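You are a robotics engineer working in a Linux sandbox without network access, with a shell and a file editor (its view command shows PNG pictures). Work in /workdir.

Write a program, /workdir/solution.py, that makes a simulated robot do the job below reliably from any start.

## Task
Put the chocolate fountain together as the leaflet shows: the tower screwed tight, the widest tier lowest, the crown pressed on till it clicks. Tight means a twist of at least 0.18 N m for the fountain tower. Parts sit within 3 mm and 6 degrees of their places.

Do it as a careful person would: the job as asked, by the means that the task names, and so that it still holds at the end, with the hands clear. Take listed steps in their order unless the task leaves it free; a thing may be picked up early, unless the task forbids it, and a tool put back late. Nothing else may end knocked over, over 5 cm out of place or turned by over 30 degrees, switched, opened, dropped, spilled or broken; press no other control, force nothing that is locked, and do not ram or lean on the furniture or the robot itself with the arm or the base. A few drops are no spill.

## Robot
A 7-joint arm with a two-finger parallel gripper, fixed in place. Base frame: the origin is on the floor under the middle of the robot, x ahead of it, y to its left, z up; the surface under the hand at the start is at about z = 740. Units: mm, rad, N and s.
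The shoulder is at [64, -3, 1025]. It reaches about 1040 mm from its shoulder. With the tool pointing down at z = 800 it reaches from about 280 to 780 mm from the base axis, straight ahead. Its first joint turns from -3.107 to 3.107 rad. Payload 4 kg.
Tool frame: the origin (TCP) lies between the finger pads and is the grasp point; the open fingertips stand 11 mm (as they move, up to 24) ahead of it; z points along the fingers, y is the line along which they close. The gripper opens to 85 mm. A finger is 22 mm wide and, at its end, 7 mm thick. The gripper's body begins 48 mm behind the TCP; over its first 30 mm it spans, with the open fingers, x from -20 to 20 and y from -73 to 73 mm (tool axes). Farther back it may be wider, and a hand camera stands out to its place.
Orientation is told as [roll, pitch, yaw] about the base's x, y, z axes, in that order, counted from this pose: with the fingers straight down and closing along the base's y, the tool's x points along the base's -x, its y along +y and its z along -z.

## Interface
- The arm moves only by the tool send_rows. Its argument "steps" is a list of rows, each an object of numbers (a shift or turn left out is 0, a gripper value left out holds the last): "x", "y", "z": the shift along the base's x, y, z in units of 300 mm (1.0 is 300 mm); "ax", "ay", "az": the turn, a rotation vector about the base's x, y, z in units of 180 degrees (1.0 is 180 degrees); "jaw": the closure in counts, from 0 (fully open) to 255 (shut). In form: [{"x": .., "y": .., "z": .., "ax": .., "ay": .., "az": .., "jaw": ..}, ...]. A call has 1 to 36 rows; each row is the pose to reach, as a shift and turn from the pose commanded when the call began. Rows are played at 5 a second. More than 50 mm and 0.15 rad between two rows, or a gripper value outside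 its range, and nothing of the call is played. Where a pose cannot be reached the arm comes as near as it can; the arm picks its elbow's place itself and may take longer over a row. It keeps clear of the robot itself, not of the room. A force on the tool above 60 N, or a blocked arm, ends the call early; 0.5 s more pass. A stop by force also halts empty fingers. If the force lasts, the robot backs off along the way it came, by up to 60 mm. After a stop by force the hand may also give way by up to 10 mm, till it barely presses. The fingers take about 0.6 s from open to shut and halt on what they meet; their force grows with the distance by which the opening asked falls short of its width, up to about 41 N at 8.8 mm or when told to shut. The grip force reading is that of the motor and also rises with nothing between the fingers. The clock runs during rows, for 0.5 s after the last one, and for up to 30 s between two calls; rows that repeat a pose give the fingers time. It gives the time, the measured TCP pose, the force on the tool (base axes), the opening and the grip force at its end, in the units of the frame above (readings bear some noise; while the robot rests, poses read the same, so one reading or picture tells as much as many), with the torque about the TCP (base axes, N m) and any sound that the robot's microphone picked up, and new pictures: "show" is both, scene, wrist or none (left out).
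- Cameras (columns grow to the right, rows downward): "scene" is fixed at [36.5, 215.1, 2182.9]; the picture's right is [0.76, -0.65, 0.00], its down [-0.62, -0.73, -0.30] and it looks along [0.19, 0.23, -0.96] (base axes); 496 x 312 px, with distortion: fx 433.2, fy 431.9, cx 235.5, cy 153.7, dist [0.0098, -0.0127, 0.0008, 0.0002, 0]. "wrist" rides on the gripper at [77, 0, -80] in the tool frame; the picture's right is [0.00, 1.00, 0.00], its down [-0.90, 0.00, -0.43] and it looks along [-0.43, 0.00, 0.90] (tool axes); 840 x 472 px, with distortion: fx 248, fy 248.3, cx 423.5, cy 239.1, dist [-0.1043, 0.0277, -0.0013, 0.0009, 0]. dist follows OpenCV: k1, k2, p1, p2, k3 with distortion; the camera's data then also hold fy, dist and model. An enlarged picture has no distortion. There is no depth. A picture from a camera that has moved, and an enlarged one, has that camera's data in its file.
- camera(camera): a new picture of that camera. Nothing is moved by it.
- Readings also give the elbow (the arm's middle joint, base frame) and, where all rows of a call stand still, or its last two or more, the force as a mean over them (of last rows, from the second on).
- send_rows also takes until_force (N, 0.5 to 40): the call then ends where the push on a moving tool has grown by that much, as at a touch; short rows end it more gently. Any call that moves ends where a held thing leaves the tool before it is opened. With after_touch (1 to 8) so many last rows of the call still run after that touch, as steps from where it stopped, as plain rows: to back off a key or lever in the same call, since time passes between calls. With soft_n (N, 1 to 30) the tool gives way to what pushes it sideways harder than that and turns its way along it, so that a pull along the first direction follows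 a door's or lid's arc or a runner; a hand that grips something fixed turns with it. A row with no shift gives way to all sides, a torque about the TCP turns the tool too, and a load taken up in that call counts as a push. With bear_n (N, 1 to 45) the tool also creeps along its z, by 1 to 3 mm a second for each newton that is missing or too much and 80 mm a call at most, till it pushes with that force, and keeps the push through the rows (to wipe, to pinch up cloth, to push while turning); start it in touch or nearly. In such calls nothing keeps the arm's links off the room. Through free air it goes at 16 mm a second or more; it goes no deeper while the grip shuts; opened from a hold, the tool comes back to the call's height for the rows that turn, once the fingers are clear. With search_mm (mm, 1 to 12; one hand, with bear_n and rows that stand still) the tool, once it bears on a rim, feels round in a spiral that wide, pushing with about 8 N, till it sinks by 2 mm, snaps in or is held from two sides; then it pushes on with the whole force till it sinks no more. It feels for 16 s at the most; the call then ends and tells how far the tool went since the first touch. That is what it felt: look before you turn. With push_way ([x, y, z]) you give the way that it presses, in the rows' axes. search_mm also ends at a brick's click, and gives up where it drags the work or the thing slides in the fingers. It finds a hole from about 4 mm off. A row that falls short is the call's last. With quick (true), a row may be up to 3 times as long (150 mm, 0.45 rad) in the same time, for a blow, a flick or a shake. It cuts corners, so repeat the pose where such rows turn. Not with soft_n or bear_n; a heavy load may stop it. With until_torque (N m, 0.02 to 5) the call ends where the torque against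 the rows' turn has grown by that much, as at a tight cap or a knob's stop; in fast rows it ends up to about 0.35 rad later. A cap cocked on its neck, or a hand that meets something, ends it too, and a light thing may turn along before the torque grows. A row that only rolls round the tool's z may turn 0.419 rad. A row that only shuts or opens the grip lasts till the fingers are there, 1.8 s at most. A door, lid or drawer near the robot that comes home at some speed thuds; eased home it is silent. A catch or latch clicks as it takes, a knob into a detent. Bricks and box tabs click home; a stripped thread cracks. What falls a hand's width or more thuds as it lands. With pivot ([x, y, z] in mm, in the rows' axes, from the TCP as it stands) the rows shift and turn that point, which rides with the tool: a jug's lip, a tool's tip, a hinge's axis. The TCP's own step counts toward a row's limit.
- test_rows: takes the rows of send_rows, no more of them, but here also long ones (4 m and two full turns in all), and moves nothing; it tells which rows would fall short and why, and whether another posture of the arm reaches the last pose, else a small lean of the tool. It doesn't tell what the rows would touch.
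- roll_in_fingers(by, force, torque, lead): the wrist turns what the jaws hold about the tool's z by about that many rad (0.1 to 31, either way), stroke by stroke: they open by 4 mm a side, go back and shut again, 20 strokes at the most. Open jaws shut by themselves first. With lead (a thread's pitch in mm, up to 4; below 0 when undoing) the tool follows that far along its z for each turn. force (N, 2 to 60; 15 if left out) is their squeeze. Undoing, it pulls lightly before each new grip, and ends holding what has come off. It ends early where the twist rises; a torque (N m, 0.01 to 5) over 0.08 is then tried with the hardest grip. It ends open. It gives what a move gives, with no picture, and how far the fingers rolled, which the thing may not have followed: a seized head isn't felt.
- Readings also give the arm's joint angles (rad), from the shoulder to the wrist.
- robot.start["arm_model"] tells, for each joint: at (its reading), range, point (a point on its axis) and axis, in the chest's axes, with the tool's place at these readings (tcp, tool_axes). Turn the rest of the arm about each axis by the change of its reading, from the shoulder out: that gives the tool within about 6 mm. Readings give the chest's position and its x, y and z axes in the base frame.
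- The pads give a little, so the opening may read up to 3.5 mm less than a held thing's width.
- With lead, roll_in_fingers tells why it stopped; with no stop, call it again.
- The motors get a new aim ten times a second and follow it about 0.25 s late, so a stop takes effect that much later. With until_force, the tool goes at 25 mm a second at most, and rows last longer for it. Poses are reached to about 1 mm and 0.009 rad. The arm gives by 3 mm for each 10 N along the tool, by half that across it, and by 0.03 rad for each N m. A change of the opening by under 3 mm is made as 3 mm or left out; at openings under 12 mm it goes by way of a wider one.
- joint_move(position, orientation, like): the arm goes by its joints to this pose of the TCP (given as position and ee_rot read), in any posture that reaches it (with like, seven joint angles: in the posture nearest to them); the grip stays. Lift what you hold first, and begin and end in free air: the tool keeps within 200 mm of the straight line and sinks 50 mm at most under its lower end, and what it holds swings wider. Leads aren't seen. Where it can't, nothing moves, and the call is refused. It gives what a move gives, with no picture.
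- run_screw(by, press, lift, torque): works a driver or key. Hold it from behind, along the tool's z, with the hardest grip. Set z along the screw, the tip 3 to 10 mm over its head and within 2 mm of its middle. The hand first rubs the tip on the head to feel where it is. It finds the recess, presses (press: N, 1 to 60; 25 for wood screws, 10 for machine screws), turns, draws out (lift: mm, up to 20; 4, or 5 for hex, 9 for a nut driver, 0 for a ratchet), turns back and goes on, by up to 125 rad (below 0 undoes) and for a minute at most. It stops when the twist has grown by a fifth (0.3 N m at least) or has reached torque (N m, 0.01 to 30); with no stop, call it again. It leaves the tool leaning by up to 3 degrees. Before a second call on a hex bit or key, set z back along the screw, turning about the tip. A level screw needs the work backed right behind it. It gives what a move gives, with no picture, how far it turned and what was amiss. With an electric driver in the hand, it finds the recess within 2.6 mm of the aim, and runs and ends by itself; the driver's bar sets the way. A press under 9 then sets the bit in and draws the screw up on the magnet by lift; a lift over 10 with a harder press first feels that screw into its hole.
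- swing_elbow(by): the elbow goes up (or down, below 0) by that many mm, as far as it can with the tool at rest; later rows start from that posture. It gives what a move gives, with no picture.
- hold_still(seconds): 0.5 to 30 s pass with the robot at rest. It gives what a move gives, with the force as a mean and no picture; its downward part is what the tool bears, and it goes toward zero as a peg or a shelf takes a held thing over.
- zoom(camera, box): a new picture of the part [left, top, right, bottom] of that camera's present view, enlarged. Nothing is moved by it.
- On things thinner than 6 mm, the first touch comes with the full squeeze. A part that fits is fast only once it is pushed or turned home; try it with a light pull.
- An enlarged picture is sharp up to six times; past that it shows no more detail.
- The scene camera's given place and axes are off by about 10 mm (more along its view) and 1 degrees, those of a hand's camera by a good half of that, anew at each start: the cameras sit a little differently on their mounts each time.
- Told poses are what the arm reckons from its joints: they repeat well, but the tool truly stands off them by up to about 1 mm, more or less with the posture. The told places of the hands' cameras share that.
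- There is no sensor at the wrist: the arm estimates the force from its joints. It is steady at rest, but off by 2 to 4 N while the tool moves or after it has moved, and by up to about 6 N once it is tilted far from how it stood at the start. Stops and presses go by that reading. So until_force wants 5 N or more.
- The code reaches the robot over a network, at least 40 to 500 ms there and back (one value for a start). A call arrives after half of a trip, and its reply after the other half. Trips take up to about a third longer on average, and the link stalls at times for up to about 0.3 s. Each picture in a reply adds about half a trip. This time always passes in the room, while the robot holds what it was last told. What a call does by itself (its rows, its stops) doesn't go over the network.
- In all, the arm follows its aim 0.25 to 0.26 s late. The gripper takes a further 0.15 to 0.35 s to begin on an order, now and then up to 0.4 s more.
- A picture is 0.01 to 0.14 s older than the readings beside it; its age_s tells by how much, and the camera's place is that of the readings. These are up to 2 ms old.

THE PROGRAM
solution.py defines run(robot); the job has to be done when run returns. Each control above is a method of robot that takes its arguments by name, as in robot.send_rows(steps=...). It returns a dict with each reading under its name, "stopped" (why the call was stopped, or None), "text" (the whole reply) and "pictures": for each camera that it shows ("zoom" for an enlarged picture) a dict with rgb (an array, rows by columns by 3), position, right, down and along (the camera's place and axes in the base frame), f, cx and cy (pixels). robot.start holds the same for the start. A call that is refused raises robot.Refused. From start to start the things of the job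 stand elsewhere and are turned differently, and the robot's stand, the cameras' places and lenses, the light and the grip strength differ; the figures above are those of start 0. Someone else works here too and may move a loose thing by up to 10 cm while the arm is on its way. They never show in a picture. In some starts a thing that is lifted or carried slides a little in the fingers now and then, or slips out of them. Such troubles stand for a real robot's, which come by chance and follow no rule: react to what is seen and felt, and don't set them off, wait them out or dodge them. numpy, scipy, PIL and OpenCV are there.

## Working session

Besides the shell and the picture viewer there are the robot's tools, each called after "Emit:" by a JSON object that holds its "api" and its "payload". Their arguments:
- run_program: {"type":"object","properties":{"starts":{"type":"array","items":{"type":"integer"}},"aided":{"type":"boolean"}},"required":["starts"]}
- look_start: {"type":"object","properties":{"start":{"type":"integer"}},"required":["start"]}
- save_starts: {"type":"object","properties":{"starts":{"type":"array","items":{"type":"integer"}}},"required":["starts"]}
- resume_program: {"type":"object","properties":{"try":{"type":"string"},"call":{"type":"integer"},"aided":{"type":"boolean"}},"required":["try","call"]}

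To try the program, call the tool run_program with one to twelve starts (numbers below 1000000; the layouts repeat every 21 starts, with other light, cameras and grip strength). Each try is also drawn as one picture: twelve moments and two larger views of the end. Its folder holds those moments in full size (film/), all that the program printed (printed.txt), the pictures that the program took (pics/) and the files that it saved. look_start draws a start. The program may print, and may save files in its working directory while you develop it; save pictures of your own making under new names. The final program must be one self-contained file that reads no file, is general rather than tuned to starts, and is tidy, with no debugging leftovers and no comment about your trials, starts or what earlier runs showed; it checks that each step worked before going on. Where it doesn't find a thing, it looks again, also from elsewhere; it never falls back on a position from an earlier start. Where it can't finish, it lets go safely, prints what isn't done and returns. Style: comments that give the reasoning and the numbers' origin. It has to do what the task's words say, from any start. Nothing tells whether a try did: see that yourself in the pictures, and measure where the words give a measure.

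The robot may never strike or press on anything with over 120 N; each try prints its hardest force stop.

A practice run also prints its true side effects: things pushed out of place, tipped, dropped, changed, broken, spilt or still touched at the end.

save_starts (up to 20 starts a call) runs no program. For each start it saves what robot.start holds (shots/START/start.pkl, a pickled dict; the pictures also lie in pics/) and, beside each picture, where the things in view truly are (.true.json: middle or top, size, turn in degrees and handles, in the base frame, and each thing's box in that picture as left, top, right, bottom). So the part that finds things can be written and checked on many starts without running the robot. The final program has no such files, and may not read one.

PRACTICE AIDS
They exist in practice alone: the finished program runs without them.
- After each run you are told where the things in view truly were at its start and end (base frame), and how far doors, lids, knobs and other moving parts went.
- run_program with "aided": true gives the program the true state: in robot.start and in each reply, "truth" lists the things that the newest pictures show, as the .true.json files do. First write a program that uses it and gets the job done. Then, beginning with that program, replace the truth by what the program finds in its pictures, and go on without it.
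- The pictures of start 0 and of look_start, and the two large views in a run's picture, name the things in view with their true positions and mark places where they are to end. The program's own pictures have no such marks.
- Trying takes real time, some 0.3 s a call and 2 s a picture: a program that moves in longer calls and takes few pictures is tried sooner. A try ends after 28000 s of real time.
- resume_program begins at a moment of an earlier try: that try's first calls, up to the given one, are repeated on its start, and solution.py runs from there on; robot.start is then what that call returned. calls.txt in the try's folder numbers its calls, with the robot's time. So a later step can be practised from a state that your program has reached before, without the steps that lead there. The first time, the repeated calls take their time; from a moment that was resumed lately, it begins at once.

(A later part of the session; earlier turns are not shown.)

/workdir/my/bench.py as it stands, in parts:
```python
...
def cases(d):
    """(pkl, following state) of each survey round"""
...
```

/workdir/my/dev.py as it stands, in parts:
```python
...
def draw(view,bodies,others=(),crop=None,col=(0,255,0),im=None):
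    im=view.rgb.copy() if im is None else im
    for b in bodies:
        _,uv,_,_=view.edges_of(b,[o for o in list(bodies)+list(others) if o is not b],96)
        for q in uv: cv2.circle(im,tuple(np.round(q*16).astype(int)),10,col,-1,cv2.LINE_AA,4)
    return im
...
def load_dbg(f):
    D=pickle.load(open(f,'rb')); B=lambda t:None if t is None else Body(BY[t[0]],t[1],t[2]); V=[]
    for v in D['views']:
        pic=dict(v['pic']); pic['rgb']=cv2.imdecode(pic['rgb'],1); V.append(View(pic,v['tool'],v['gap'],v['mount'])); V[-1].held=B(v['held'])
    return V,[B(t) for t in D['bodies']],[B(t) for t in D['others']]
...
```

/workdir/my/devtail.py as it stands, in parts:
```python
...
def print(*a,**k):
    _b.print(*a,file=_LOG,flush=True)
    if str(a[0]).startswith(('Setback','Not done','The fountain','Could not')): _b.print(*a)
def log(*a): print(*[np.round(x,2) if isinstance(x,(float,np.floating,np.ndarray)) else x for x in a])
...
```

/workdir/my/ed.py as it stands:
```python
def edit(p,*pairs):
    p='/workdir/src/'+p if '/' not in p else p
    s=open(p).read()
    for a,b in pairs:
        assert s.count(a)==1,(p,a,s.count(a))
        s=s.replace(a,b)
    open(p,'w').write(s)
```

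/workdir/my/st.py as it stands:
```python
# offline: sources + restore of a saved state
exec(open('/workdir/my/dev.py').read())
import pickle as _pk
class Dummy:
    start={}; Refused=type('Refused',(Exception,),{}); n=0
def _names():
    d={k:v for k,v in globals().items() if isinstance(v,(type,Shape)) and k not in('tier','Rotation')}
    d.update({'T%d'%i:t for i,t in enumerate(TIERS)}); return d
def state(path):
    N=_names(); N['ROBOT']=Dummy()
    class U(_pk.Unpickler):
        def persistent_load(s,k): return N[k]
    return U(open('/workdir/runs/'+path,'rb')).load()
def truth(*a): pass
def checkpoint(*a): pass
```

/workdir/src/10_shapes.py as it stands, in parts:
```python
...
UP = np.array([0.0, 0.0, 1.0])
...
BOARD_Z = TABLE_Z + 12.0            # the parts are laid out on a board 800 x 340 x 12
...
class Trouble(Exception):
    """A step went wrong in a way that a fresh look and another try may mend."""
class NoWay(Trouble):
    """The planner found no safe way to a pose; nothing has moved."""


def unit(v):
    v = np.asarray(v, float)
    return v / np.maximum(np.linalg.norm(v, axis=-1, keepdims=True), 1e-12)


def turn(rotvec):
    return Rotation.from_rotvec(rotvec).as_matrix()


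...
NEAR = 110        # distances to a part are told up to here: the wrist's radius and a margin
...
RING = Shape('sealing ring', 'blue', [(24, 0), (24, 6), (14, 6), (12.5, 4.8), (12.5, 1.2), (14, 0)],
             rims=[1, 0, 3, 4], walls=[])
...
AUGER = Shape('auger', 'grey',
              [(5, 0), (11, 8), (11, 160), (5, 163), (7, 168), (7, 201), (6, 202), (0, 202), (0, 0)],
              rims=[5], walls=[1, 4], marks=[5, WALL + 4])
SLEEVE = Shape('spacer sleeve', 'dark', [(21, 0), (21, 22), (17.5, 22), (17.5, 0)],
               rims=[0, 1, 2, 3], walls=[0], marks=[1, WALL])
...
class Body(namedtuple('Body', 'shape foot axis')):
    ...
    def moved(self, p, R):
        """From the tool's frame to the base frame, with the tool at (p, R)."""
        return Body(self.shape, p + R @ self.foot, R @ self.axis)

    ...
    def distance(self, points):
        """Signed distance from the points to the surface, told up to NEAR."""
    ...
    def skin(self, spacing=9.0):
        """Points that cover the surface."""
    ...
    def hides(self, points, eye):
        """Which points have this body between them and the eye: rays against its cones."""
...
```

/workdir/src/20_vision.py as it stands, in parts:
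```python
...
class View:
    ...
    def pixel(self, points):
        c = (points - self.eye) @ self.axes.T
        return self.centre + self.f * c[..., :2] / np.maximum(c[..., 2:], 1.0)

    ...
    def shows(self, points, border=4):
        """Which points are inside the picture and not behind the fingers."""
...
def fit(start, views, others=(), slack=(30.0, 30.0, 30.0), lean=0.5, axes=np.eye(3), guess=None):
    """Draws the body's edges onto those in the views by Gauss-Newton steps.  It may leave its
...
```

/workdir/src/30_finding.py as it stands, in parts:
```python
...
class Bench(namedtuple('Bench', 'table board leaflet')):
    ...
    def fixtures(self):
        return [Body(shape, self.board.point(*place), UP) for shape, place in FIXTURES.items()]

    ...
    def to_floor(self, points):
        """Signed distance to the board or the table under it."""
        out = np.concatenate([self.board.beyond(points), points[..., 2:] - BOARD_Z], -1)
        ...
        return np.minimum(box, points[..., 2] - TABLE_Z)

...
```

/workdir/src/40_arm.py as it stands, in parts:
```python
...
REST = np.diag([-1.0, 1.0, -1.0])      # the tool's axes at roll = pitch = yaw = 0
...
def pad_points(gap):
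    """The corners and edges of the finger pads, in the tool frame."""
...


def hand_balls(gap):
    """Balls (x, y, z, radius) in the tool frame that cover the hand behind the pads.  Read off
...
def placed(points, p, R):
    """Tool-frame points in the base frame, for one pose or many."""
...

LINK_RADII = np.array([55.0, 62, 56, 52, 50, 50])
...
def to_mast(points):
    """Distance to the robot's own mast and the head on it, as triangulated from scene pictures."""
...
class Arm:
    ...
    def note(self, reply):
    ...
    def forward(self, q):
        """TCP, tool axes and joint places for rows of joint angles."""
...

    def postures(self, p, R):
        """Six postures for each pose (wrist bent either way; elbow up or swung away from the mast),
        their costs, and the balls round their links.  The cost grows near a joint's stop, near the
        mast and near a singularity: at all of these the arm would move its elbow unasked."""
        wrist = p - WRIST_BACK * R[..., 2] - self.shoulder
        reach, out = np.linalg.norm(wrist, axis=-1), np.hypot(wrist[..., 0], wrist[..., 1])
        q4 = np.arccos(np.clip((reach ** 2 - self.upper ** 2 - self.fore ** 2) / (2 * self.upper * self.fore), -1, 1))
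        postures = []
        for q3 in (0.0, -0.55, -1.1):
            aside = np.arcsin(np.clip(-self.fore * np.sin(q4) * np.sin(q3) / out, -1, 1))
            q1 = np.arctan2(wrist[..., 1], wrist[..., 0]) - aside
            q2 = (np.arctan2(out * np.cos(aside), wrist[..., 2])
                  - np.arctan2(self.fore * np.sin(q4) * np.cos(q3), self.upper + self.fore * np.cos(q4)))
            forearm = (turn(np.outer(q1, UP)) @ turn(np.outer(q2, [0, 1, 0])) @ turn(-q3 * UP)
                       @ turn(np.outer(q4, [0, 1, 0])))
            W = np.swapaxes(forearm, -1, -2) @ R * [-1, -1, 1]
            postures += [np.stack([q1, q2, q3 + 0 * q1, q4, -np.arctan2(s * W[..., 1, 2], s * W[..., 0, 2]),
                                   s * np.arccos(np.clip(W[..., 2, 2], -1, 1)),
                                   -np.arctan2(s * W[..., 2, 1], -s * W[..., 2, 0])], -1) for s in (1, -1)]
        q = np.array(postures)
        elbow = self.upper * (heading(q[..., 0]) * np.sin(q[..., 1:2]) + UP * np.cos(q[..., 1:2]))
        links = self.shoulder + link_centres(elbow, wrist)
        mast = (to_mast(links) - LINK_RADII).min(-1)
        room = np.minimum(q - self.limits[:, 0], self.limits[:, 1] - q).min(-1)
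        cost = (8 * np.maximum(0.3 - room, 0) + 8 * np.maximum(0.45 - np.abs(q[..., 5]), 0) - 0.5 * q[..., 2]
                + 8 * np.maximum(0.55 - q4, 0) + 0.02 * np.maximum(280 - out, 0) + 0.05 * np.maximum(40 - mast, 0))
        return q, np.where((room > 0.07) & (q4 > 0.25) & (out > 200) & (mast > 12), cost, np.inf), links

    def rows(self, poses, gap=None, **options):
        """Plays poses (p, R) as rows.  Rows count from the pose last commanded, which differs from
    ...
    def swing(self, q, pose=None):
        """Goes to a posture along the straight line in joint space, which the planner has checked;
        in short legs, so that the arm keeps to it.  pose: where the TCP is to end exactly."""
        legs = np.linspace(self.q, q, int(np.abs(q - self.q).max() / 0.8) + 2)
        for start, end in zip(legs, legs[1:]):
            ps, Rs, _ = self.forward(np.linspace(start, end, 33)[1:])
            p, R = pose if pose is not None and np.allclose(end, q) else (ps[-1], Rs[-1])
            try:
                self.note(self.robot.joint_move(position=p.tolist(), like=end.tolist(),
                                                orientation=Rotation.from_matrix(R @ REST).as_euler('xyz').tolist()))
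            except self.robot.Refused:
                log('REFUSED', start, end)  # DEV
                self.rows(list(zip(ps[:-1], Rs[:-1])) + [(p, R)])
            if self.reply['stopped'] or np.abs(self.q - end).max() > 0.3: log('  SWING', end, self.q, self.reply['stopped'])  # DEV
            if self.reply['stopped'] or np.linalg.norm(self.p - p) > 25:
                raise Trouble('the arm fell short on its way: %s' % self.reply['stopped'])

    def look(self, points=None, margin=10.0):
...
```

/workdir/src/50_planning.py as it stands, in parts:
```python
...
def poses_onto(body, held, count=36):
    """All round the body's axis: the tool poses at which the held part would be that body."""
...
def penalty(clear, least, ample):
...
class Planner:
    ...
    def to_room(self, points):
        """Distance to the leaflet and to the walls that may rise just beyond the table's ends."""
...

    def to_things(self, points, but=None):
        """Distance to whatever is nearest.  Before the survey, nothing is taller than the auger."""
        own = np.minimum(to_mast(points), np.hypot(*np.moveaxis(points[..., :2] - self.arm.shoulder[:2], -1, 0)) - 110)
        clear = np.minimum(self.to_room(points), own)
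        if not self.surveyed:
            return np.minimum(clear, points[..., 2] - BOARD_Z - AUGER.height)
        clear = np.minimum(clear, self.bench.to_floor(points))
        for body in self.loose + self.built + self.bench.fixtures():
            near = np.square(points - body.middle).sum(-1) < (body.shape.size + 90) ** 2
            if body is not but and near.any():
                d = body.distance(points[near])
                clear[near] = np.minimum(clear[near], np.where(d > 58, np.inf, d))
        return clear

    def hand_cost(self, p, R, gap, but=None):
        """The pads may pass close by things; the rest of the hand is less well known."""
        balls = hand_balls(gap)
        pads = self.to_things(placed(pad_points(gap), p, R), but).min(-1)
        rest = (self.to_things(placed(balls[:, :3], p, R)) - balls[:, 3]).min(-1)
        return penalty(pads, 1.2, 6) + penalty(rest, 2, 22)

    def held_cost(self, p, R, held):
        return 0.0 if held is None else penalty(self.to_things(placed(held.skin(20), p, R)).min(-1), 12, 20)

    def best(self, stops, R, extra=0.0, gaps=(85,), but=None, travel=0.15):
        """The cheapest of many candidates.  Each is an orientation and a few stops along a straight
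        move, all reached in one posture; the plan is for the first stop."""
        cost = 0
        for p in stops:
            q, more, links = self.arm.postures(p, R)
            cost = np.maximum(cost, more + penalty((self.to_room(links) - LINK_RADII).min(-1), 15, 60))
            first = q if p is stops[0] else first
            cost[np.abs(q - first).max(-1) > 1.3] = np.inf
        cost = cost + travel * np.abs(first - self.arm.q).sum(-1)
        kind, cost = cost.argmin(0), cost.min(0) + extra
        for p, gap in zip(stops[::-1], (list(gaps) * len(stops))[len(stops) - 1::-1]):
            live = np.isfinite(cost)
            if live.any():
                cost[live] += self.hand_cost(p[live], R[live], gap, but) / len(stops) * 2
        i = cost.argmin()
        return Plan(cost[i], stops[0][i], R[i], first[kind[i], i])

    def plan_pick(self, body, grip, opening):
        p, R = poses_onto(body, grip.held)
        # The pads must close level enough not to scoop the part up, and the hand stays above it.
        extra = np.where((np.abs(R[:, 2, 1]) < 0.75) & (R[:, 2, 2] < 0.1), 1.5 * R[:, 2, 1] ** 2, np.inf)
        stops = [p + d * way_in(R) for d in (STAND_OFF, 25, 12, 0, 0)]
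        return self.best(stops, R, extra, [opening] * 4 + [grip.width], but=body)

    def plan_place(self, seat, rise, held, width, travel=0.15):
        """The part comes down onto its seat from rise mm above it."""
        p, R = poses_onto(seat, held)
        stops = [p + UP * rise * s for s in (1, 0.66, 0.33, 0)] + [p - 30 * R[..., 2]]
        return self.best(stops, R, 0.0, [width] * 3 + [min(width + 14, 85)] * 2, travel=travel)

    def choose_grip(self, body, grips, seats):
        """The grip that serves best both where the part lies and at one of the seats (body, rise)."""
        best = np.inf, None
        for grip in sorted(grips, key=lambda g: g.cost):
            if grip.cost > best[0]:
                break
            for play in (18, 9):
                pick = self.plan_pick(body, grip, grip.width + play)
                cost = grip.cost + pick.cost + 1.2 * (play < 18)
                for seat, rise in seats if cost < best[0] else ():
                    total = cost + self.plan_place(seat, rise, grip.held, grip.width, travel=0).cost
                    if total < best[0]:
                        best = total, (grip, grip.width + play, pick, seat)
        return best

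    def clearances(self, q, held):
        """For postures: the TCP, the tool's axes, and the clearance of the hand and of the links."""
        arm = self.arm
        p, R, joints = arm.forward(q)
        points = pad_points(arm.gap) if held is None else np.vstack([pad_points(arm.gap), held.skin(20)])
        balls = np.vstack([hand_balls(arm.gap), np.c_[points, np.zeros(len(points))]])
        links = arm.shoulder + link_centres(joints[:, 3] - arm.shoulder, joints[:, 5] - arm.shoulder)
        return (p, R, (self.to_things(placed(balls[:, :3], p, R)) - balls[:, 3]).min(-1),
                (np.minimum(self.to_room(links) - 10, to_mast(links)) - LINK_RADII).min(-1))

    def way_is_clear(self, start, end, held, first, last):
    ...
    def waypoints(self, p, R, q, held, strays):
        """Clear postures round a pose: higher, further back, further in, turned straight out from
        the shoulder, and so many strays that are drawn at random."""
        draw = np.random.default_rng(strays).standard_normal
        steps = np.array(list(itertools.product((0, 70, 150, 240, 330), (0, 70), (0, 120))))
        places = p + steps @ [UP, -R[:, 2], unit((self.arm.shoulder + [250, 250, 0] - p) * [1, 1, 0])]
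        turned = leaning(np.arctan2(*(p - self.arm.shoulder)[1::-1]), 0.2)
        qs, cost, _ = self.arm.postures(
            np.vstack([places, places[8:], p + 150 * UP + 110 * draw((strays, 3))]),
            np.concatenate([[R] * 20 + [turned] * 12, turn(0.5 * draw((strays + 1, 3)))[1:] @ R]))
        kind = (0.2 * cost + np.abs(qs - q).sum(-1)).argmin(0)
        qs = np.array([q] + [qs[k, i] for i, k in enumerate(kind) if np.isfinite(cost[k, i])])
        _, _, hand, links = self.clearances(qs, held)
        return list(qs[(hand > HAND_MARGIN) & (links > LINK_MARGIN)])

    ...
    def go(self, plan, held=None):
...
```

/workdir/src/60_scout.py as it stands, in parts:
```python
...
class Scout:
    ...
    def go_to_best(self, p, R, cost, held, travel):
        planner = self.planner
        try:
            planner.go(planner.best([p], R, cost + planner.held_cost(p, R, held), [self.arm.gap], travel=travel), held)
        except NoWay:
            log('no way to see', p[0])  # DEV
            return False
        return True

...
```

```bash
cd /workdir && cp -r src my/src_v2 && cat > /tmp/e.py <<'E'
exec(open('/workdir/my/ed.py').read())
edit('10_shapes.py',
('''"""The planner found no safe way to a pose; nothing has moved."""''','''"""There is no safe way to a pose; the arm is still in free air."""'''))
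edit('40_arm.py',
("""        return q, np.where((room > 0.07) & (q4 > 0.25) & (out > 200) & (mast > 12), cost, np.inf), links
""","""        usable = (room > 0.07) & (q4 > 0.25) & (np.abs(q[..., 5]) > 0.2) & (out > 200) & (mast > 12)
        return q, np.where(usable & (bend * q[..., 5] >= 0), cost, np.inf), links
"""),
("""    def postures(self, p, R):
        \"\"\"Six postures for each pose (wrist bent either way; elbow up or swung away from the mast),
        their costs, and the balls round their links.  The cost grows near a joint's stop, near the
        mast and near a singularity: at all of these the arm would move its elbow unasked.\"\"\"
""","""    def postures(self, p, R, bend=0):
        \"\"\"Six postures for each pose (wrist bent either way; elbow up or swung away from the mast),
        their costs, and the balls round their links.  The cost grows near a joint's stop, near the
        mast and near a singularity: at all of these the arm would move its elbow unasked.
        bend: the sign that the sixth joint must have, if any.\"\"\"
"""),
("""            ps, Rs, _ = self.forward(np.linspace(start, end, 33)[1:])
            p, R = pose if pose is not None and np.allclose(end, q) else (ps[-1], Rs[-1])
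            try:
                self.note(self.robot.joint_move(position=p.tolist(), like=end.tolist(),
                                                orientation=Rotation.from_matrix(R @ REST).as_euler('xyz').tolist()))
            except self.robot.Refused:
                log('REFUSED', start, end)  # DEV
                self.rows(list(zip(ps[:-1], Rs[:-1])) + [(p, R)])
            if self.reply['stopped'] or np.abs(self.q - end).max() > 0.3: log('  SWING', end, self.q, self.reply['stopped'])  # DEV
            if self.reply['stopped'] or np.linalg.norm(self.p - p) > 25:
                raise Trouble('the arm fell short on its way: %s' % self.reply['stopped'])
""","""            (p,), (R,), _ = self.forward(end)
            if pose is not None and np.allclose(end, q):
                p, R = pose
            try:
                self.note(self.robot.joint_move(position=p.tolist(), like=end.tolist(),
                                                orientation=Rotation.from_matrix(R @ REST).as_euler('xyz').tolist()))
            except self.robot.Refused as refusal:
                log('REFUSED', self.q, end, refusal)  # DEV
                raise NoWay('the arm refused a move: %s' % refusal) from None
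            if self.reply['stopped'] or np.abs(self.q - end).max() > 0.3: log('  SWING', end, self.q, self.reply['stopped'])  # DEV
            if self.reply['stopped'] or np.linalg.norm(self.p - p) > 25 or np.abs(self.q - end).max() > 0.5:
                raise Trouble('the arm fell short on its way (%s)' % self.reply['stopped'])
"""),
("""        legs = np.linspace(self.q, q, int(np.abs(q - self.q).max() / 0.8) + 2)
        for start, end in zip(legs, legs[1:]):
""","""        for end in np.linspace(self.q, q, int(np.abs(q - self.q).max() / 0.8) + 2)[1:]:
"""))
edit('50_planning.py',
("""    def to_things(self, points, but=None):
        \"\"\"Distance to whatever is nearest.  Before the survey, nothing is taller than the auger.\"\"\"
        own = np.minimum(to_mast(points), np.hypot(*np.moveaxis(points[..., :2] - self.arm.shoulder[:2], -1, 0)) - 110)
        clear = np.minimum(self.to_room(points), own)
        if not self.surveyed:
            return np.minimum(clear, points[..., 2] - BOARD_Z - AUGER.height)
        clear = np.minimum(clear, self.bench.to_floor(points))
        for body in self.loose + self.built + self.bench.fixtures():
            near = np.square(points - body.middle).sum(-1) < (body.shape.size + 90) ** 2
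            if body is not but and near.any():
                d = body.distance(points[near])
                clear[near] = np.minimum(clear[near], np.where(d > 58, np.inf, d))
        return clear

    def hand_cost(self, p, R, gap, but=None):
        \"\"\"The pads may pass close by things; the rest of the hand is less well known.\"\"\"
        balls = hand_balls(gap)
        pads = self.to_things(placed(pad_points(gap), p, R), but).min(-1)
        rest = (self.to_things(placed(balls[:, :3], p, R)) - balls[:, 3]).min(-1)
        return penalty(pads, 1.2, 6) + penalty(rest, 2, 22)

    def held_cost(self, p, R, held):
        return 0.0 if held is None else penalty(self.to_things(placed(held.skin(20), p, R)).min(-1), 12, 20)

    def best(self, stops, R, extra=0.0, gaps=(85,), but=None, travel=0.15):
        \"\"\"The cheapest of many candidates.  Each is an orientation and a few stops along a straight
        move, all reached in one posture; the plan is for the first stop.\"\"\"
        cost = 0
        for p in stops:
            q, more, links = self.arm.postures(p, R)
            cost = np.maximum(cost, more + penalty((self.to_room(links) - LINK_RADII).min(-1), 15, 60))
            first = q if p is stops[0] else first
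            cost[np.abs(q - first).max(-1) > 1.3] = np.inf
        cost = cost + travel * np.abs(first - self.arm.q).sum(-1)
""","""    def to_things(self, points, but=None):
        \"\"\"Distance to whatever is nearest.  Before the survey, nothing is taller than the auger.\"\"\"
        clear = self.to_room(points)
        if not self.surveyed:
            return np.minimum(clear, points[..., 2] - BOARD_Z - AUGER.height)
        clear = np.minimum(clear, self.bench.to_floor(points))
        for body in self.loose + self.built + self.bench.fixtures():
            near = np.square(points - body.middle).sum(-1) < (body.shape.size + NEAR) ** 2
            if body is not but and near.any():
                clear[near] = np.minimum(clear[near], body.distance(points[near]))
        return clear

    def hand_room(self, points, but=None):
        \"\"\"The hand has to keep off the robot's mast and its column (110 mm in radius) too.\"\"\"
        column = np.linalg.norm(points[..., :2] - self.arm.shoulder[:2], axis=-1) - 110
        return np.minimum(self.to_things(points, but), np.minimum(to_mast(points), column))

    def hand_cost(self, p, R, gap, but=None):
        \"\"\"The pads may pass close by things; the rest of the hand is less well known.\"\"\"
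        balls = hand_balls(gap)
        pads = self.hand_room(placed(pad_points(gap), p, R), but).min(-1)
        rest = (self.hand_room(placed(balls[:, :3], p, R)) - balls[:, 3]).min(-1)
        return penalty(pads, 1.2, 6) + penalty(rest, 2, 22)

    def held_cost(self, p, R, held):
        return 0.0 if held is None else penalty(self.hand_room(placed(held.skin(20), p, R)).min(-1), 12, 20)

    def bend(self, held):
        \"\"\"While it holds something, the arm will not swing its wrist through the straight.\"\"\"
        return 0 if held is None else np.sign(self.arm.q[5])

    def best(self, stops, R, extra=0.0, gaps=(85,), but=None, bend=0, start=None, travel=0.15):
        \"\"\"The cheapest of many candidates.  Each is an orientation and a few stops along a straight
        move, all reached in one posture; the plan is for the first stop.  travel: the cost of a
        radian from the posture start, which is the present one unless given.\"\"\"
        cost = 0
        for p in stops:
            q, more, links = self.arm.postures(p, R, bend)
            cost = np.maximum(cost, more + penalty((self.to_things(links) - LINK_RADII).min(-1), 15, 60))
            first = q if p is stops[0] else first
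            cost[np.abs(q - first).max(-1) > 1.3] = np.inf
        cost = cost + travel * np.abs(first - (self.arm.q if start is None else start)).sum(-1)
"""),
("""    def plan_pick(self, body, grip, opening):
""","""    def plan_pick(self, body, grip, opening, bend=0):
"""),
("""        return self.best(stops, R, extra, [opening] * 4 + [grip.width], but=body)

    def plan_place(self, seat, rise, held, width, travel=0.15):
        \"\"\"The part comes down onto its seat from rise mm above it.\"\"\"
        p, R = poses_onto(seat, held)
        stops = [p + UP * rise * s for s in (1, 0.66, 0.33, 0)] + [p - 30 * R[..., 2]]
        return self.best(stops, R, 0.0, [width] * 3 + [min(width + 14, 85)] * 2, travel=travel)
""","""        return self.best(stops, R, extra, [opening] * 4 + [grip.width], body, bend)

    def plan_place(self, seat, rise, grip, start, short=0.0):
        \"\"\"The part comes down onto its seat from rise mm above it.  The last (short) mm are left to
        the sense of touch; the ring, which is thinner than a fingertip, is always let go a little early.\"\"\"
        p, R = poses_onto(seat, grip.held)
        stops = [p + UP * height for height in np.linspace(rise, short + 5 * (seat.shape is RING), 4)]
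        return self.best(stops + [stops[-1] - 30 * R[..., 2]], R, 0.0, [grip.width] * 3 + [min(grip.width + 14, 85)] * 2,
                         bend=np.sign(start[5]), start=start)
"""),
("""            for play in (18, 9):
                pick = self.plan_pick(body, grip, grip.width + play)
                cost = grip.cost + pick.cost + 1.2 * (play < 18)
                for seat, rise in seats if cost < best[0] else ():
                    total = cost + self.plan_place(seat, rise, grip.held, grip.width, travel=0).cost
                    if total < best[0]:
                        best = total, (grip, grip.width + play, pick, seat)
""","""            for play, bend in itertools.product((18, 9), (1, -1)):
                pick = self.plan_pick(body, grip, grip.width + play, bend)
                cost = grip.cost + pick.cost + 1.2 * (play < 18)
                for seat, rise in seats if cost < best[0] else ():
                    total = cost + self.plan_place(seat, rise, grip, pick.q).cost
                    if total < best[0]:
                        best = total, (grip, grip.width + play, pick)
"""),
("""        return (p, R, (self.to_things(placed(balls[:, :3], p, R)) - balls[:, 3]).min(-1),
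                (np.minimum(self.to_room(links) - 10, to_mast(links)) - LINK_RADII).min(-1))
""","""        return (p, R, (self.hand_room(placed(balls[:, :3], p, R)) - balls[:, 3]).min(-1),
                (np.minimum(self.to_things(links) - 15, to_mast(links)) - LINK_RADII).min(-1))
"""),
("""turn(0.5 * draw((strays + 1, 3)))[1:] @ R]))
""","""turn(0.5 * draw((strays + 1, 3)))[1:] @ R]), self.bend(held))
"""))
edit('60_scout.py',
("""            planner.go(planner.best([p], R, cost + planner.held_cost(p, R, held), [self.arm.gap], travel=travel), held)
""","""            planner.go(planner.best([p], R, cost + planner.held_cost(p, R, held), [self.arm.gap],
                                    bend=planner.bend(held), travel=travel), held)
"""))
E
python3 /tmp/e.py; grep -n "sleeve" runs/025_start3/printed.txt | sed -n 1,60p | cut -c1-200; grep -n "on stack" runs/025_*/printed.txt | awk '{print}' | cut -c1-120 | wc -l
```

```text
14:  found spacer sleeve foot [696.  153.6 745. ] tilt 23.0 az -47 0.68
15:  found spacer sleeve foot [756.1 240.2 745.3] tilt 22.7 az 16 0.67
16:  found spacer sleeve foot [405.8 408.9 750.1] tilt 3.3 az -93 0.58
62:  TRUTH spacer sleeve [698.0, 150.0, 758.0] [737.0, 780.0] tilt 23 yaw 98.0
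64:  TRUTH spacer sleeve [405.0, 407.0, 763.0] [752.0, 774.0] tilt 0 yaw 2.0
66:  TRUTH spacer sleeve [758.0, 241.0, 758.0] [738.0, 779.0] tilt 24 yaw 34.0
89:  found spacer sleeve foot [695.4 153.3 745.9] tilt 22.7 az -44 0.68
90:  found spacer sleeve foot [755.8 240.2 745.7] tilt 22.5 az 15 0.67
91:  found spacer sleeve foot [405.6 408.2 750.7] tilt 2.3 az -92 0.58
106:  TRUTH spacer sleeve [698.0, 150.0, 758.0] [737.0, 780.0] tilt 23 yaw 98.0
108:  TRUTH spacer sleeve [405.0, 407.0, 763.0] [752.0, 774.0] tilt 0 yaw 2.0
110:  TRUTH spacer sleeve [758.0, 241.0, 758.0] [738.0, 779.0] tilt 24 yaw 34.0
134:  found spacer sleeve foot [696.  153.3 745.6] tilt 22.5 az -45 0.72
135:  found spacer sleeve foot [755.8 240.1 746. ] tilt 22.8 az 16 0.67
136:  found spacer sleeve foot [405.8 408.4 750.8] tilt 2.7 az -96 0.6
275:== checkpoint 315 spacer sleeve t=665 real 628
276:grip spacer sleeve True 1.96 tilt 60.0 [-18.64   0.    21.73] open 60
277:  seen spacer sleeve foot [405.4 407.2 750. ] tilt 1.7 az -48 moved [-0.14 -0.94 -0.76] 0.82 0.14
279:  seen spacer sleeve foot [405.7 407.  750.3] tilt 1.3 az -53 moved [ 0.27 -0.14  0.33] 0.83 0.44
297:  TRUTH spacer sleeve [698.0, 150.0, 758.0] [737.0, 780.0] tilt 23 yaw 98.0
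298:  TRUTH spacer sleeve [283.0, 304.0, 1088.0] [1077.0, 1100.0] tilt 1 yaw -4.0
299:  TRUTH spacer sleeve [758.0, 241.0, 758.0] [738.0, 778.0] tilt 23 yaw 34.0
305:  TRUTH spacer sleeve [698.0, 150.0, 758.0] [737.0, 780.0] tilt 23 yaw 98.0
306:  TRUTH spacer sleeve [282.0, 304.0, 961.0] [950.0, 973.0] tilt 1 yaw -4.0
307:  TRUTH spacer sleeve [758.0, 241.0, 758.0] [738.0, 778.0] tilt 23 yaw 34.0
311:  TRUTH spacer sleeve [698.0, 150.0, 758.0] [737.0, 780.0] tilt 23 yaw 98.0
312:  TRUTH spacer sleeve [282.0, 303.0, 1088.0] [1076.0, 1100.0] tilt 2 yaw -4.0
313:  TRUTH spacer sleeve [758.0, 241.0, 758.0] [738.0, 778.0] tilt 23 yaw 34.0
323:  TRUTH spacer sleeve [698.0, 150.0, 758.0] [737.0, 780.0] tilt 23 yaw 98.0
324:  TRUTH spacer sleeve [282.0, 303.0, 916.0] [905.0, 927.0] tilt 0 yaw -4.0
325:  TRUTH spacer sleeve [758.0, 241.0, 758.0] [738.0, 778.0] tilt 23 yaw 34.0
357:== checkpoint 396 spacer sleeve t=814 real 774
358:grip spacer sleeve True 2.1 tilt 68.0 [-19.3    0.    18.76] open 60
359:  seen spacer sleeve foot [755.5 238.6 747.6] tilt 22.1 az 18 moved [-0.5  -1.37  1.66] 0.83 0.97
361:  seen spacer sleeve foot [755.5 238.5 747.7] tilt 22.1 az 18 moved [-0.02 -0.15  0.13] 0.83 0.96
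378:  TRUTH spacer sleeve [698.0, 150.0, 758.0] [737.0, 780.0] tilt 23 yaw 98.0
380:  TRUTH spacer sleeve [282.0, 303.0, 916.0] [905.0, 927.0] tilt 0 yaw -4.0
382:  TRUTH spacer sleeve [590.0, 385.0, 763.0] [752.0, 774.0] tilt 180 yaw 93.0
389:== checkpoint 415 spacer sleeve t=851 real 801
396:  TRUTH spacer sleeve [698.0, 150.0, 758.0] [737.0, 780.0] tilt 23 yaw 98.0
397:  TRUTH spacer sleeve [282.0, 303.0, 916.0] [905.0, 927.0] tilt 0 yaw -4.0
398:  TRUTH spacer sleeve [590.0, 385.0, 763.0] [752.0, 774.0] tilt 180 yaw 93.0
403:  found spacer sleeve foot [696.9 153.  744.1] tilt 21.8 az -47 0.7
405:== checkpoint 442 spacer sleeve t=891 real 829
406:grip spacer sleeve True 1.92 tilt 60.0 [-18.64   0.    21.73] open 60
407:  seen spacer sleeve foot [696.1 152.  747.4] tilt 21.8 az -46 moved [-0.75 -0.88  3.34] 0.84 0.82
409:  seen spacer sleeve foot [695.9 152.2 747.6] tilt 21.7 az -46 moved [-0.25  0.2   0.12] 0.82 0.67
428:  TRUTH spacer sleeve [284.0, 304.0, 1089.0] [1077.0, 1100.0] tilt 2 yaw -90.0
429:  TRUTH spacer sleeve [282.0, 303.0, 916.0] [905.0, 927.0] tilt 0 yaw -4.0
430:  TRUTH spacer sleeve [590.0, 385.0, 763.0] [752.0, 774.0] tilt 180 yaw 93.0
438:  TRUTH spacer sleeve [283.0, 304.0, 956.0] [945.0, 967.0] tilt 0 yaw -90.0
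439:  TRUTH spacer sleeve [282.0, 303.0, 916.0] [905.0, 927.0] tilt 0 yaw -4.0
440:  TRUTH spacer sleeve [590.0, 385.0, 763.0] [752.0, 774.0] tilt 180 yaw 93.0
472:== checkpoint 512 spacer sleeve t=1008 real 907
473:Setback: the spacer sleeve is not to be seen.
479:  TRUTH spacer sleeve [283.0, 304.0, 956.0] [945.0, 967.0] tilt 0 yaw -90.0
481:  TRUTH spacer sleeve [282.0, 303.0, 916.0] [905.0, 927.0] tilt 0 yaw -4.0
483:  TRUTH spacer sleeve [590.0, 385.0, 763.0] [752.0, 774.0] tilt 180 yaw 93.0
488:== checkpoint 513 spacer sleeve t=1008 real 907
495:  TRUTH spacer sleeve [283.0, 304.0, 956.0] [945.0, 967.0] tilt 0 yaw -90.0
91
```

```bash
cd /workdir && python3 - <<'E'
exec(open('/workdir/my/bench.py').read())
for s in (2,3,7): print(s,cases('025_start%d'%s))
E
python3 my/bench.py 025 3:075,076,077
```

```text
2 [('001', 56), ('002', 56), ('003', 56), ('021', 167), ('022', 167), ('023', 167), ('025', 209), ('026', 209), ('027', 209), ('029', 251), ('030', 251), ('031', 251), ('033', 293), ('034', 293), ('035', 293), ('037', 335), ('038', 335), ('039', 335), ('062', 499), ('063', 499), ('064', 499), ('066', 541), ('067', 541), ('068', 541), ('072', 593), ('073', 593), ('074', 593), ('076', 635), ('077', 635), ('078', 635), ('080', 677), ('081', 677), ('082', 677), ('084', 719), ('085', 719), ('086', 719)]
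3 [('001', 42), ('013', 109), ('017', 146), ('075', 442), ('093', 541), ('097', 592), ('098', 592), ('099', 592), ('102', 621), ('105', 660), ('106', 660), ('109', 688), ('112', 720)]
7 [('001', 61), ('002', 61), ('003', 61), ('020', 165), ('021', 165), ('022', 165), ('044', 311), ('045', 311), ('046', 311), ('074', 483), ('075', 483), ('076', 483), ('080', 539), ('081', 539), ('082', 539), ('086', 595), ('087', 595), ('088', 595), ('092', 651), ('093', 651), ('094', 651), ('098', 707), ('099', 707), ('100', 707), ('104', 763), ('105', 763), ('106', 763)]
3 075 4 5s crown 0.79, narrow 0.75, narrowest 0.47, sleeve 0.70, sleeve 0.67
```

```bash
cd /workdir && python3 my/bench.py 025 3:093,097,099,112 7:104,106 2:084,086; sed -n 385,404p runs/025_start3/printed.txt | cut -c1-160;  sed -n 472,530p runs/025_start3/printed.txt | grep -v TRUTH | cut -c1-160
```

```text
3 093 4 4s crown 0.81, narrowest 0.51, sleeve 0.67
3 097 4 4s crown 0.79, narrowest MISSING, sleeve 0.65
3 099 11 9s crown 0.82, narrowest 0.48, sleeve 0.63
3 112 4 4s crown 0.81, narrowest 0.49, sleeve 0.67
7 104 4 5s crown 0.67, narrow 0.79, narrowest 0.53, sleeve 0.56, sleeve 0.46
7 106 11 14s crown 0.63, narrow 0.80, narrowest 0.45, sleeve 0.56, sleeve 0.54
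2 084 4 8s crown 0.75, widest 0.87, wide 0.83, narrow 0.80, narrowest 0.90, auger 0.87, sleeve 0.72, sleeve 0.68, sleeve 0.59
2 086 11 21s crown 0.83, widest 0.84, wide 0.79, narrow 0.83, narrowest 0.91, auger 0.83, sleeve 0.70, sleeve 0.67, sleeve 0.65
  TRUTH fountain crown [629.0, 192.0, 766.0] [752.0, 780.0] tilt 0 yaw 129.0
  TRUTH fountain board [358.0, 395.0, 766.0] [740.0, 792.0] tilt 0 yaw -45.0
  TRUTH carton leaflet [914.0, 643.0, 873.0] [740.0, 1005.0] tilt 0 yaw -45.0
  TRUTH fountain leaflet [478.0, 726.0, 873.0] [740.0, 1005.0] tilt 0 yaw -51.0
== checkpoint 415 spacer sleeve t=851 real 801
stack 0.41 0.68 [-1.32  1.46  0.42]
  vantage 20.15 0.17 0.0 95
  vantage -19.95 0.1 0.0 95
  on stack [ -0.76  -0.25 -19.96] 3.59 0.59 0.0
    [dbg 074 check]
  TRUTH fountain motor [282.0, 304.0, 806.0] [752.0, 860.0] tilt 0 yaw 135.0
  TRUTH spacer sleeve [698.0, 150.0, 758.0] [737.0, 780.0] tilt 23 yaw 98.0
  TRUTH spacer sleeve [282.0, 303.0, 916.0] [905.0, 927.0] tilt 0 yaw -4.0
  TRUTH spacer sleeve [590.0, 385.0, 763.0] [752.0, 774.0] tilt 180 yaw 93.0
stack 0.41 0.61 [0.29 0.12 0.48]
  found crown foot [629.  193.2 751.9] tilt 0.7 az -24 0.79
  found narrow tier foot [ 51.5 547.2 749.6] tilt 1.8 az 141 0.75
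  found narrowest tier foot [533.4 123.  752.3] tilt 3.7 az -73 0.47
  found spacer sleeve foot [696.9 153.  744.1] tilt 21.8 az -47 0.7
    [dbg 075 survey]
== checkpoint 512 spacer sleeve t=1008 real 907
Setback: the spacer sleeve is not to be seen.
== checkpoint 513 spacer sleeve t=1008 real 907
stack 0.38 0.6 [-0.65  1.5   0.25]
  vantage 20.18 0.31 0.0 95
  vantage -20.34 0.46 0.0 95
  on stack [ 2.99  1.55 61.38] 7.54 0.62 0.64
    [dbg 092 check]
stack 0.35 0.59 [-0.34 -0.19  0.59]
  found crown foot [628.8 193.3 751.7] tilt 0.8 az -19 0.81
  found narrowest tier foot [532.8 122.8 752.6] tilt 3.5 az -61 0.51
    [dbg 093 survey]
== checkpoint 541 spacer sleeve t=1056 real 935
grip spacer sleeve False 0.84 tilt 0.0 [ 0.    0.   24.46] open 60
  seen spacer sleeve foot [ 292.   308.  1042.8] tilt 10.7 az -174 moved [ 6.23  1.5  -3.18] 0.4 0.32
    [dbg 094 take]
  seen spacer sleeve foot [ 296.2  308.5 1039.9] tilt 9.0 az -175 moved [ 4.53  0.63 -2.88] 0.39 0.31
    [dbg 095 take]
Setback: the spacer sleeve is no longer where it was.
== checkpoint 549 spacer sleeve t=1070 real 945
stack 0.36 0.57 [0.23 0.4  0.12]
  vantage 20.49 -0.05 0.0 95
  vantage -20.31 0.32 0.0 95
  on stack [ 2.17  1.1  61.61] 5.43 0.64 0.64
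    [dbg 096 check]
```

View /workdir/my/b_3_097.png

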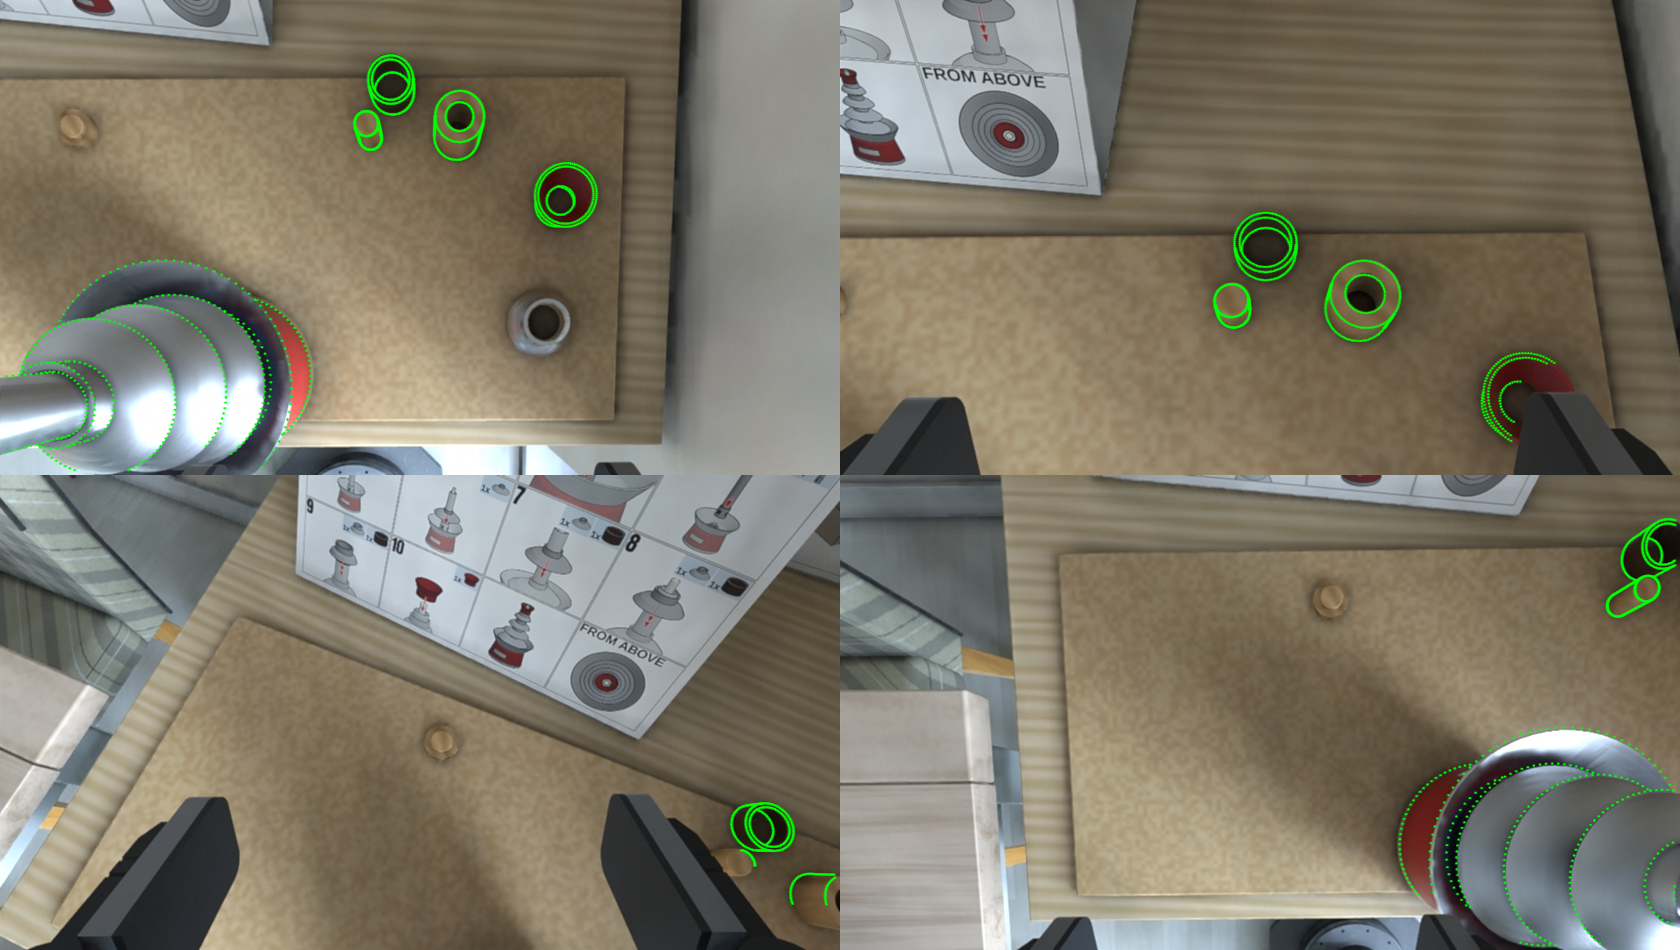

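```bash
cd /workdir && cat > my/t14.py <<'E'
exec(open('/workdir/my/st.py').read())
import re
for d in sorted(glob.glob('runs/025_*')):
    L=open(d+'/printed.txt').read().splitlines()
    for i,l in enumerate(L):
        m=re.search(r'dbg (\d+) check',l)
        if not m: continue
        V,B,O=load_dbg('%s/dbg/%s_check.pkl'%(d,m[1])); b=B[0]
        if b.shape not in (SLEEVE,AUGER): continue
        T=[np.array(eval(re.search(r'\[.*?\]',x)[0])) for x in L[i+1:i+8] if x.startswith('  TRUTH') and b.shape.name in x]
        e=min([np.linalg.norm(t-b.middle) for t in T]+[999])
        f=fit(b,V,O,(1,1,1),0.02)
        out=[]
        for v in V:
            P=b.skin(3); P=P[v.shows(P)]
            for o in O: P=P[~o.hides(P,v.eye)] if len(P) else P
            P=P[~b.hides(P+unit(v.eye-P)*0.3,v.eye)]
            x,y=v.pixel(P).astype(int).T; c=v.log[y,x]-np.median(v.log.reshape(-1,3),0)
            out.append('n%d light %.2f/%.2f warm %.2f'%(len(P),np.median(c.mean(1)),np.percentile(c.mean(1),80),np.median(c[:,0]-c[:,2])) if len(P) else '')
        print(d[9:],m[1],b.shape.name,'TRUE ' if e<4 else 'false','z %.0f'%b.foot[2],'%.2f %.2f'%(f.match,f.marks),out)
E
python3 my/t14.py
```

```text
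start2 061 auger false z 1027 0.37 0.00 ['n280 light -0.10/0.06 warm 0.00', 'n257 light -0.10/0.11 warm -0.22']
start2 065 auger false z 853 0.41 0.41 ['n93 light -1.36/-1.08 warm -0.36', 'n93 light -1.13/0.16 warm -0.35']
start2 071 auger false z 1031 0.35 0.00 ['n265 light -0.09/0.03 warm 0.03', 'n248 light -0.09/0.06 warm -0.22']
start2 075 auger false z 853 0.35 0.35 ['n105 light -1.26/-0.77 warm -0.39', 'n98 light -0.78/-0.05 warm -0.35']
start2 079 auger false z 848 0.49 0.49 ['n78 light -1.32/-0.99 warm -0.38', 'n78 light -1.17/-0.20 warm -0.36']
start2 083 auger false z 846 0.47 0.42 ['n184 light 0.55/0.69 warm -0.34', 'n172 light 0.39/0.70 warm -0.35']
start3 044 auger TRUE  z 860 0.78 0.83 ['n234 light -0.24/0.12 warm 0.08']
start3 062 spacer sleeve TRUE  z 903 0.89 0.92 ['n204 light -0.16/0.03 warm 0.09']
start3 074 spacer sleeve false z 925 0.59 0.53 ['n91 light -0.10/0.45 warm -0.05', 'n91 light -0.10/0.45 warm -0.03']
start3 083 spacer sleeve TRUE  z 943 0.91 0.92 ['n203 light -0.16/0.04 warm -0.01']
start3 092 spacer sleeve false z 1046 0.58 0.25 ['n43 light -0.10/0.40 warm 0.01', '']
start3 096 spacer sleeve false z 1046 0.64 0.00 ['n40 light -0.12/0.19 warm 0.01', '']
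start3 101 spacer sleeve false z 1046 0.65 0.00 ['n41 light -0.15/0.20 warm 0.00', '']
start3 104 spacer sleeve false z 1046 0.70 0.54 ['n44 light -0.14/0.23 warm 0.01', '']
start3 108 spacer sleeve false z 1046 0.77 0.31 ['n40 light -0.14/0.10 warm -0.00', '']
start3 111 spacer sleeve false z 1046 0.64 0.00 ['n40 light -0.14/0.21 warm 0.01', '']
start5 042 auger TRUE  z 860 0.98 0.98 ['n104 light 0.04/0.46 warm 0.00']
start5 061 spacer sleeve TRUE  z 905 0.82 0.87 ['n229 light -0.45/-0.14 warm -0.03']
start5 077 spacer sleeve TRUE  z 945 0.84 0.83 ['n224 light -0.43/-0.17 warm -0.09']
start5 093 spacer sleeve TRUE  z 984 0.78 0.85 ['n211 light -0.45/-0.22 warm -0.09']
start7 041 auger false z 1043 0.50 0.00 ['n149 light -0.01/0.25 warm -0.10']
start7 043 auger TRUE  z 861 0.68 0.68 ['n142 light 0.03/0.33 warm -0.09', 'n129 light 0.31/0.57 warm -0.27']
start7 062 spacer sleeve TRUE  z 903 0.84 0.89 ['n204 light -0.30/0.00 warm -0.02']
start7 073 spacer sleeve false z 935 0.44 0.34 ['n227 light -0.10/0.17 warm -0.10', 'n225 light -0.11/0.11 warm -0.04']
start7 079 spacer sleeve false z 936 0.47 0.37 ['n243 light -0.10/0.16 warm -0.10', 'n234 light -0.11/0.09 warm -0.06']
start7 085 spacer sleeve false z 936 0.46 0.35 ['n245 light -0.12/0.17 warm -0.10', 'n236 light -0.10/0.12 warm -0.06']
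start7 091 spacer sleeve false z 936 0.47 0.37 ['n242 light -0.09/0.16 warm -0.10', 'n234 light -0.10/0.10 warm -0.06']
start7 097 spacer sleeve false z 934 0.48 0.37 ['n222 light -0.13/0.14 warm -0.09', 'n220 light -0.12/0.09 warm -0.04']
start7 103 spacer sleeve false z 937 0.68 0.67 ['n234 light -0.07/0.13 warm -0.11', 'n242 light -0.12/0.05 warm -0.07']
start9 036 auger TRUE  z 858 0.76 0.76 ['n187 light 0.24/0.50 warm -0.09']
start9 052 spacer sleeve TRUE  z 905 0.86 0.84 ['n237 light -0.45/-0.11 warm 0.01']
start9 068 spacer sleeve TRUE  z 944 0.85 0.91 ['n227 light -0.22/-0.01 warm -0.07']
start9 084 spacer sleeve TRUE  z 984 0.92 0.95 ['n229 light -0.42/-0.12 warm -0.10']
```

```bash
cd /workdir && sed -n 283,325p runs/025_start3/printed.txt | grep -v "TRUTH\|dbg" | cut -c1-170; echo; grep -h "  down\|search\|  touch" runs/025_*/printed.txt | awk '{print}' | grep -v "\[ *-\?[0-9.]* \+-\?[0-9.]* \+-\?[0-2]\.[0-9]* *\] \[" | cut -c1-170
```

```text
  route 2 [0.16 0.8  0.04 0.48 0.08 0.59 0.44]
  held [ 0.11 -0.08 -0.34] [ 0.19 -0.39  0.31] y -0.21 0.01 0.82 0.83
  route 1 [0.09 0.12 0.01 0.31 0.08 0.18 0.4 ]
  vantage 20.65 35.41 0.0 46
  route 1 [0.02 0.22 0.02 0.19 0.02 0.28 0.3 ]
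  vantage -19.71 35.14 0.0 46
  guide [-0.21  0.02  0.14] 0.87 0.0
  route 1 [0.2  0.07 0.04 0.21 0.08 0.3  0.06]
  held [ 0.05  0.02 -0.14] [ 0.   -0.14 -0.  ] y -0.19 0.01 0.83 0.92
  down stopped in row 21: the force o [ 0.21 -0.5  44.46] [-0.8, -0.7, 2.8] [-0.49, -0.33, -0.06]
  held [ 5.16 -0.22  1.59] [0.22 9.99 0.56] y -0.29 0.02 0.93 0.95
  part off [-2.94  2.47 48.03] tilt 10.11
  held [-5.19  0.25 -1.36] [-0.33 -9.65 -0.68] y -0.19 0.01 0.82 0.73
  down stopped in row 21: the force o [ 0.19 -0.29 48.76] [-2.2, 0.5, 1.8] [-0.42, -0.2, -0.1]
  search None [-2.41 -3.69  0.36]
  down stopped in row 4: the force on [ 2.4   2.3  -0.44] [0.2, 2.0, 3.1] [-0.39, -0.4, -0.49]
  held [ 0.23  0.07 -0.63] [-0.09 -1.52 -0.17] y -0.16 0.0 0.88 0.94
  part off [-0.02 -1.14 -0.09] tilt 1.15
  on stack [ 0.02 -0.61 -1.1 ] 0.13 0.89 0.0

  down stopped in row 10: the force o [ 0.56 -0.59  5.94] [0.6, -1.2, -0.5] [0.02, 0.28, -0.01]
  down NO TOUCH [ 0.15 -0.23 -6.56] [0.3, -3.1, -2.2]
  down NO TOUCH [-0.43  0.02 -6.35] [-0.8, -1.7, -1.9]
  down stopped in row 13: the force o [-0.58  1.08 20.8 ] [-1.5, 0.0, -3.4] [0.18, -0.12, 0.07]
  down stopped in row 7: the force on [ 0.17 -0.3  10.51] [-0.7, 1.7, 2.1] [-0.27, -0.3, -0.01]
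  down stopped in row 10: the force o [ 0.27 -0.54  5.28] [-0.8, 1.9, 2.7] [-0.49, 0.03, 0.04]
  search stopped in row 5: the held thing left the tool; the commanded pose is now the measured one [ 0.27 -3.94  5.28]
  down stopped in row 4: the force on [ 0.3  -0.2   5.18] [-0.2, 1.6, 2.4] [-0.45, 0.02, 0.05]
  down stopped in row 21: the force o [ 0.21 -0.5  44.46] [-0.8, -0.7, 2.8] [-0.49, -0.33, -0.06]
  down stopped in row 21: the force o [ 0.19 -0.29 48.76] [-2.2, 0.5, 1.8] [-0.42, -0.2, -0.1]
  search None [-2.41 -3.69  0.36]
  down stopped in row 10: the force o [ -0.13  -0.24 102.97] [-2.2, 0.6, -0.1] [-0.15, 0.02, 0.05]
  touch stopped in row 7: the arm was blocked (forearm on something outside); the commanded pose is now the measured one [ 2.82  7.04 22.2 ] [-1.3, 1.8, 0.6]
  touch stopped in row 5: the arm was blocked (forearm on something outside); the commanded pose is now the measured one [ 2.79  6.49 26.51] [-0.8, 1.9, 1.3]
  touch stopped in row 7: the arm was blocked (forearm on something outside); the commanded pose is now the measured one [ 3.18  5.94 21.36] [-1.7, 0.7, 1.5]
  touch stopped in row 8: the arm was blocked (forearm on something outside); the commanded pose is now the measured one [ 2.91  7.09 21.42] [-1.4, 2.0, 2.7]
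  touch stopped in row 7: the arm was blocked (forearm on something outside); the commanded pose is now the measured one [ 3.01  6.93 22.74] [-2.3, 1.5, 1.7]
  touch stopped in row 3: the arm was blocked (forearm on something outside); the commanded pose is now the measured one [ 3.89  7.11 32.  ] [-0.4, 1.7, 1.8]
  down NO TOUCH [ 0.07  0.14 -6.11] [-1.8, -1.4, -4.5]
  down NO TOUCH [-0.16  0.51 -5.11] [-0.8, 1.2, -3.7]
  down NO TOUCH [ 0.44  0.08 -6.36] [-1.7, 1.2, -4.8]
```

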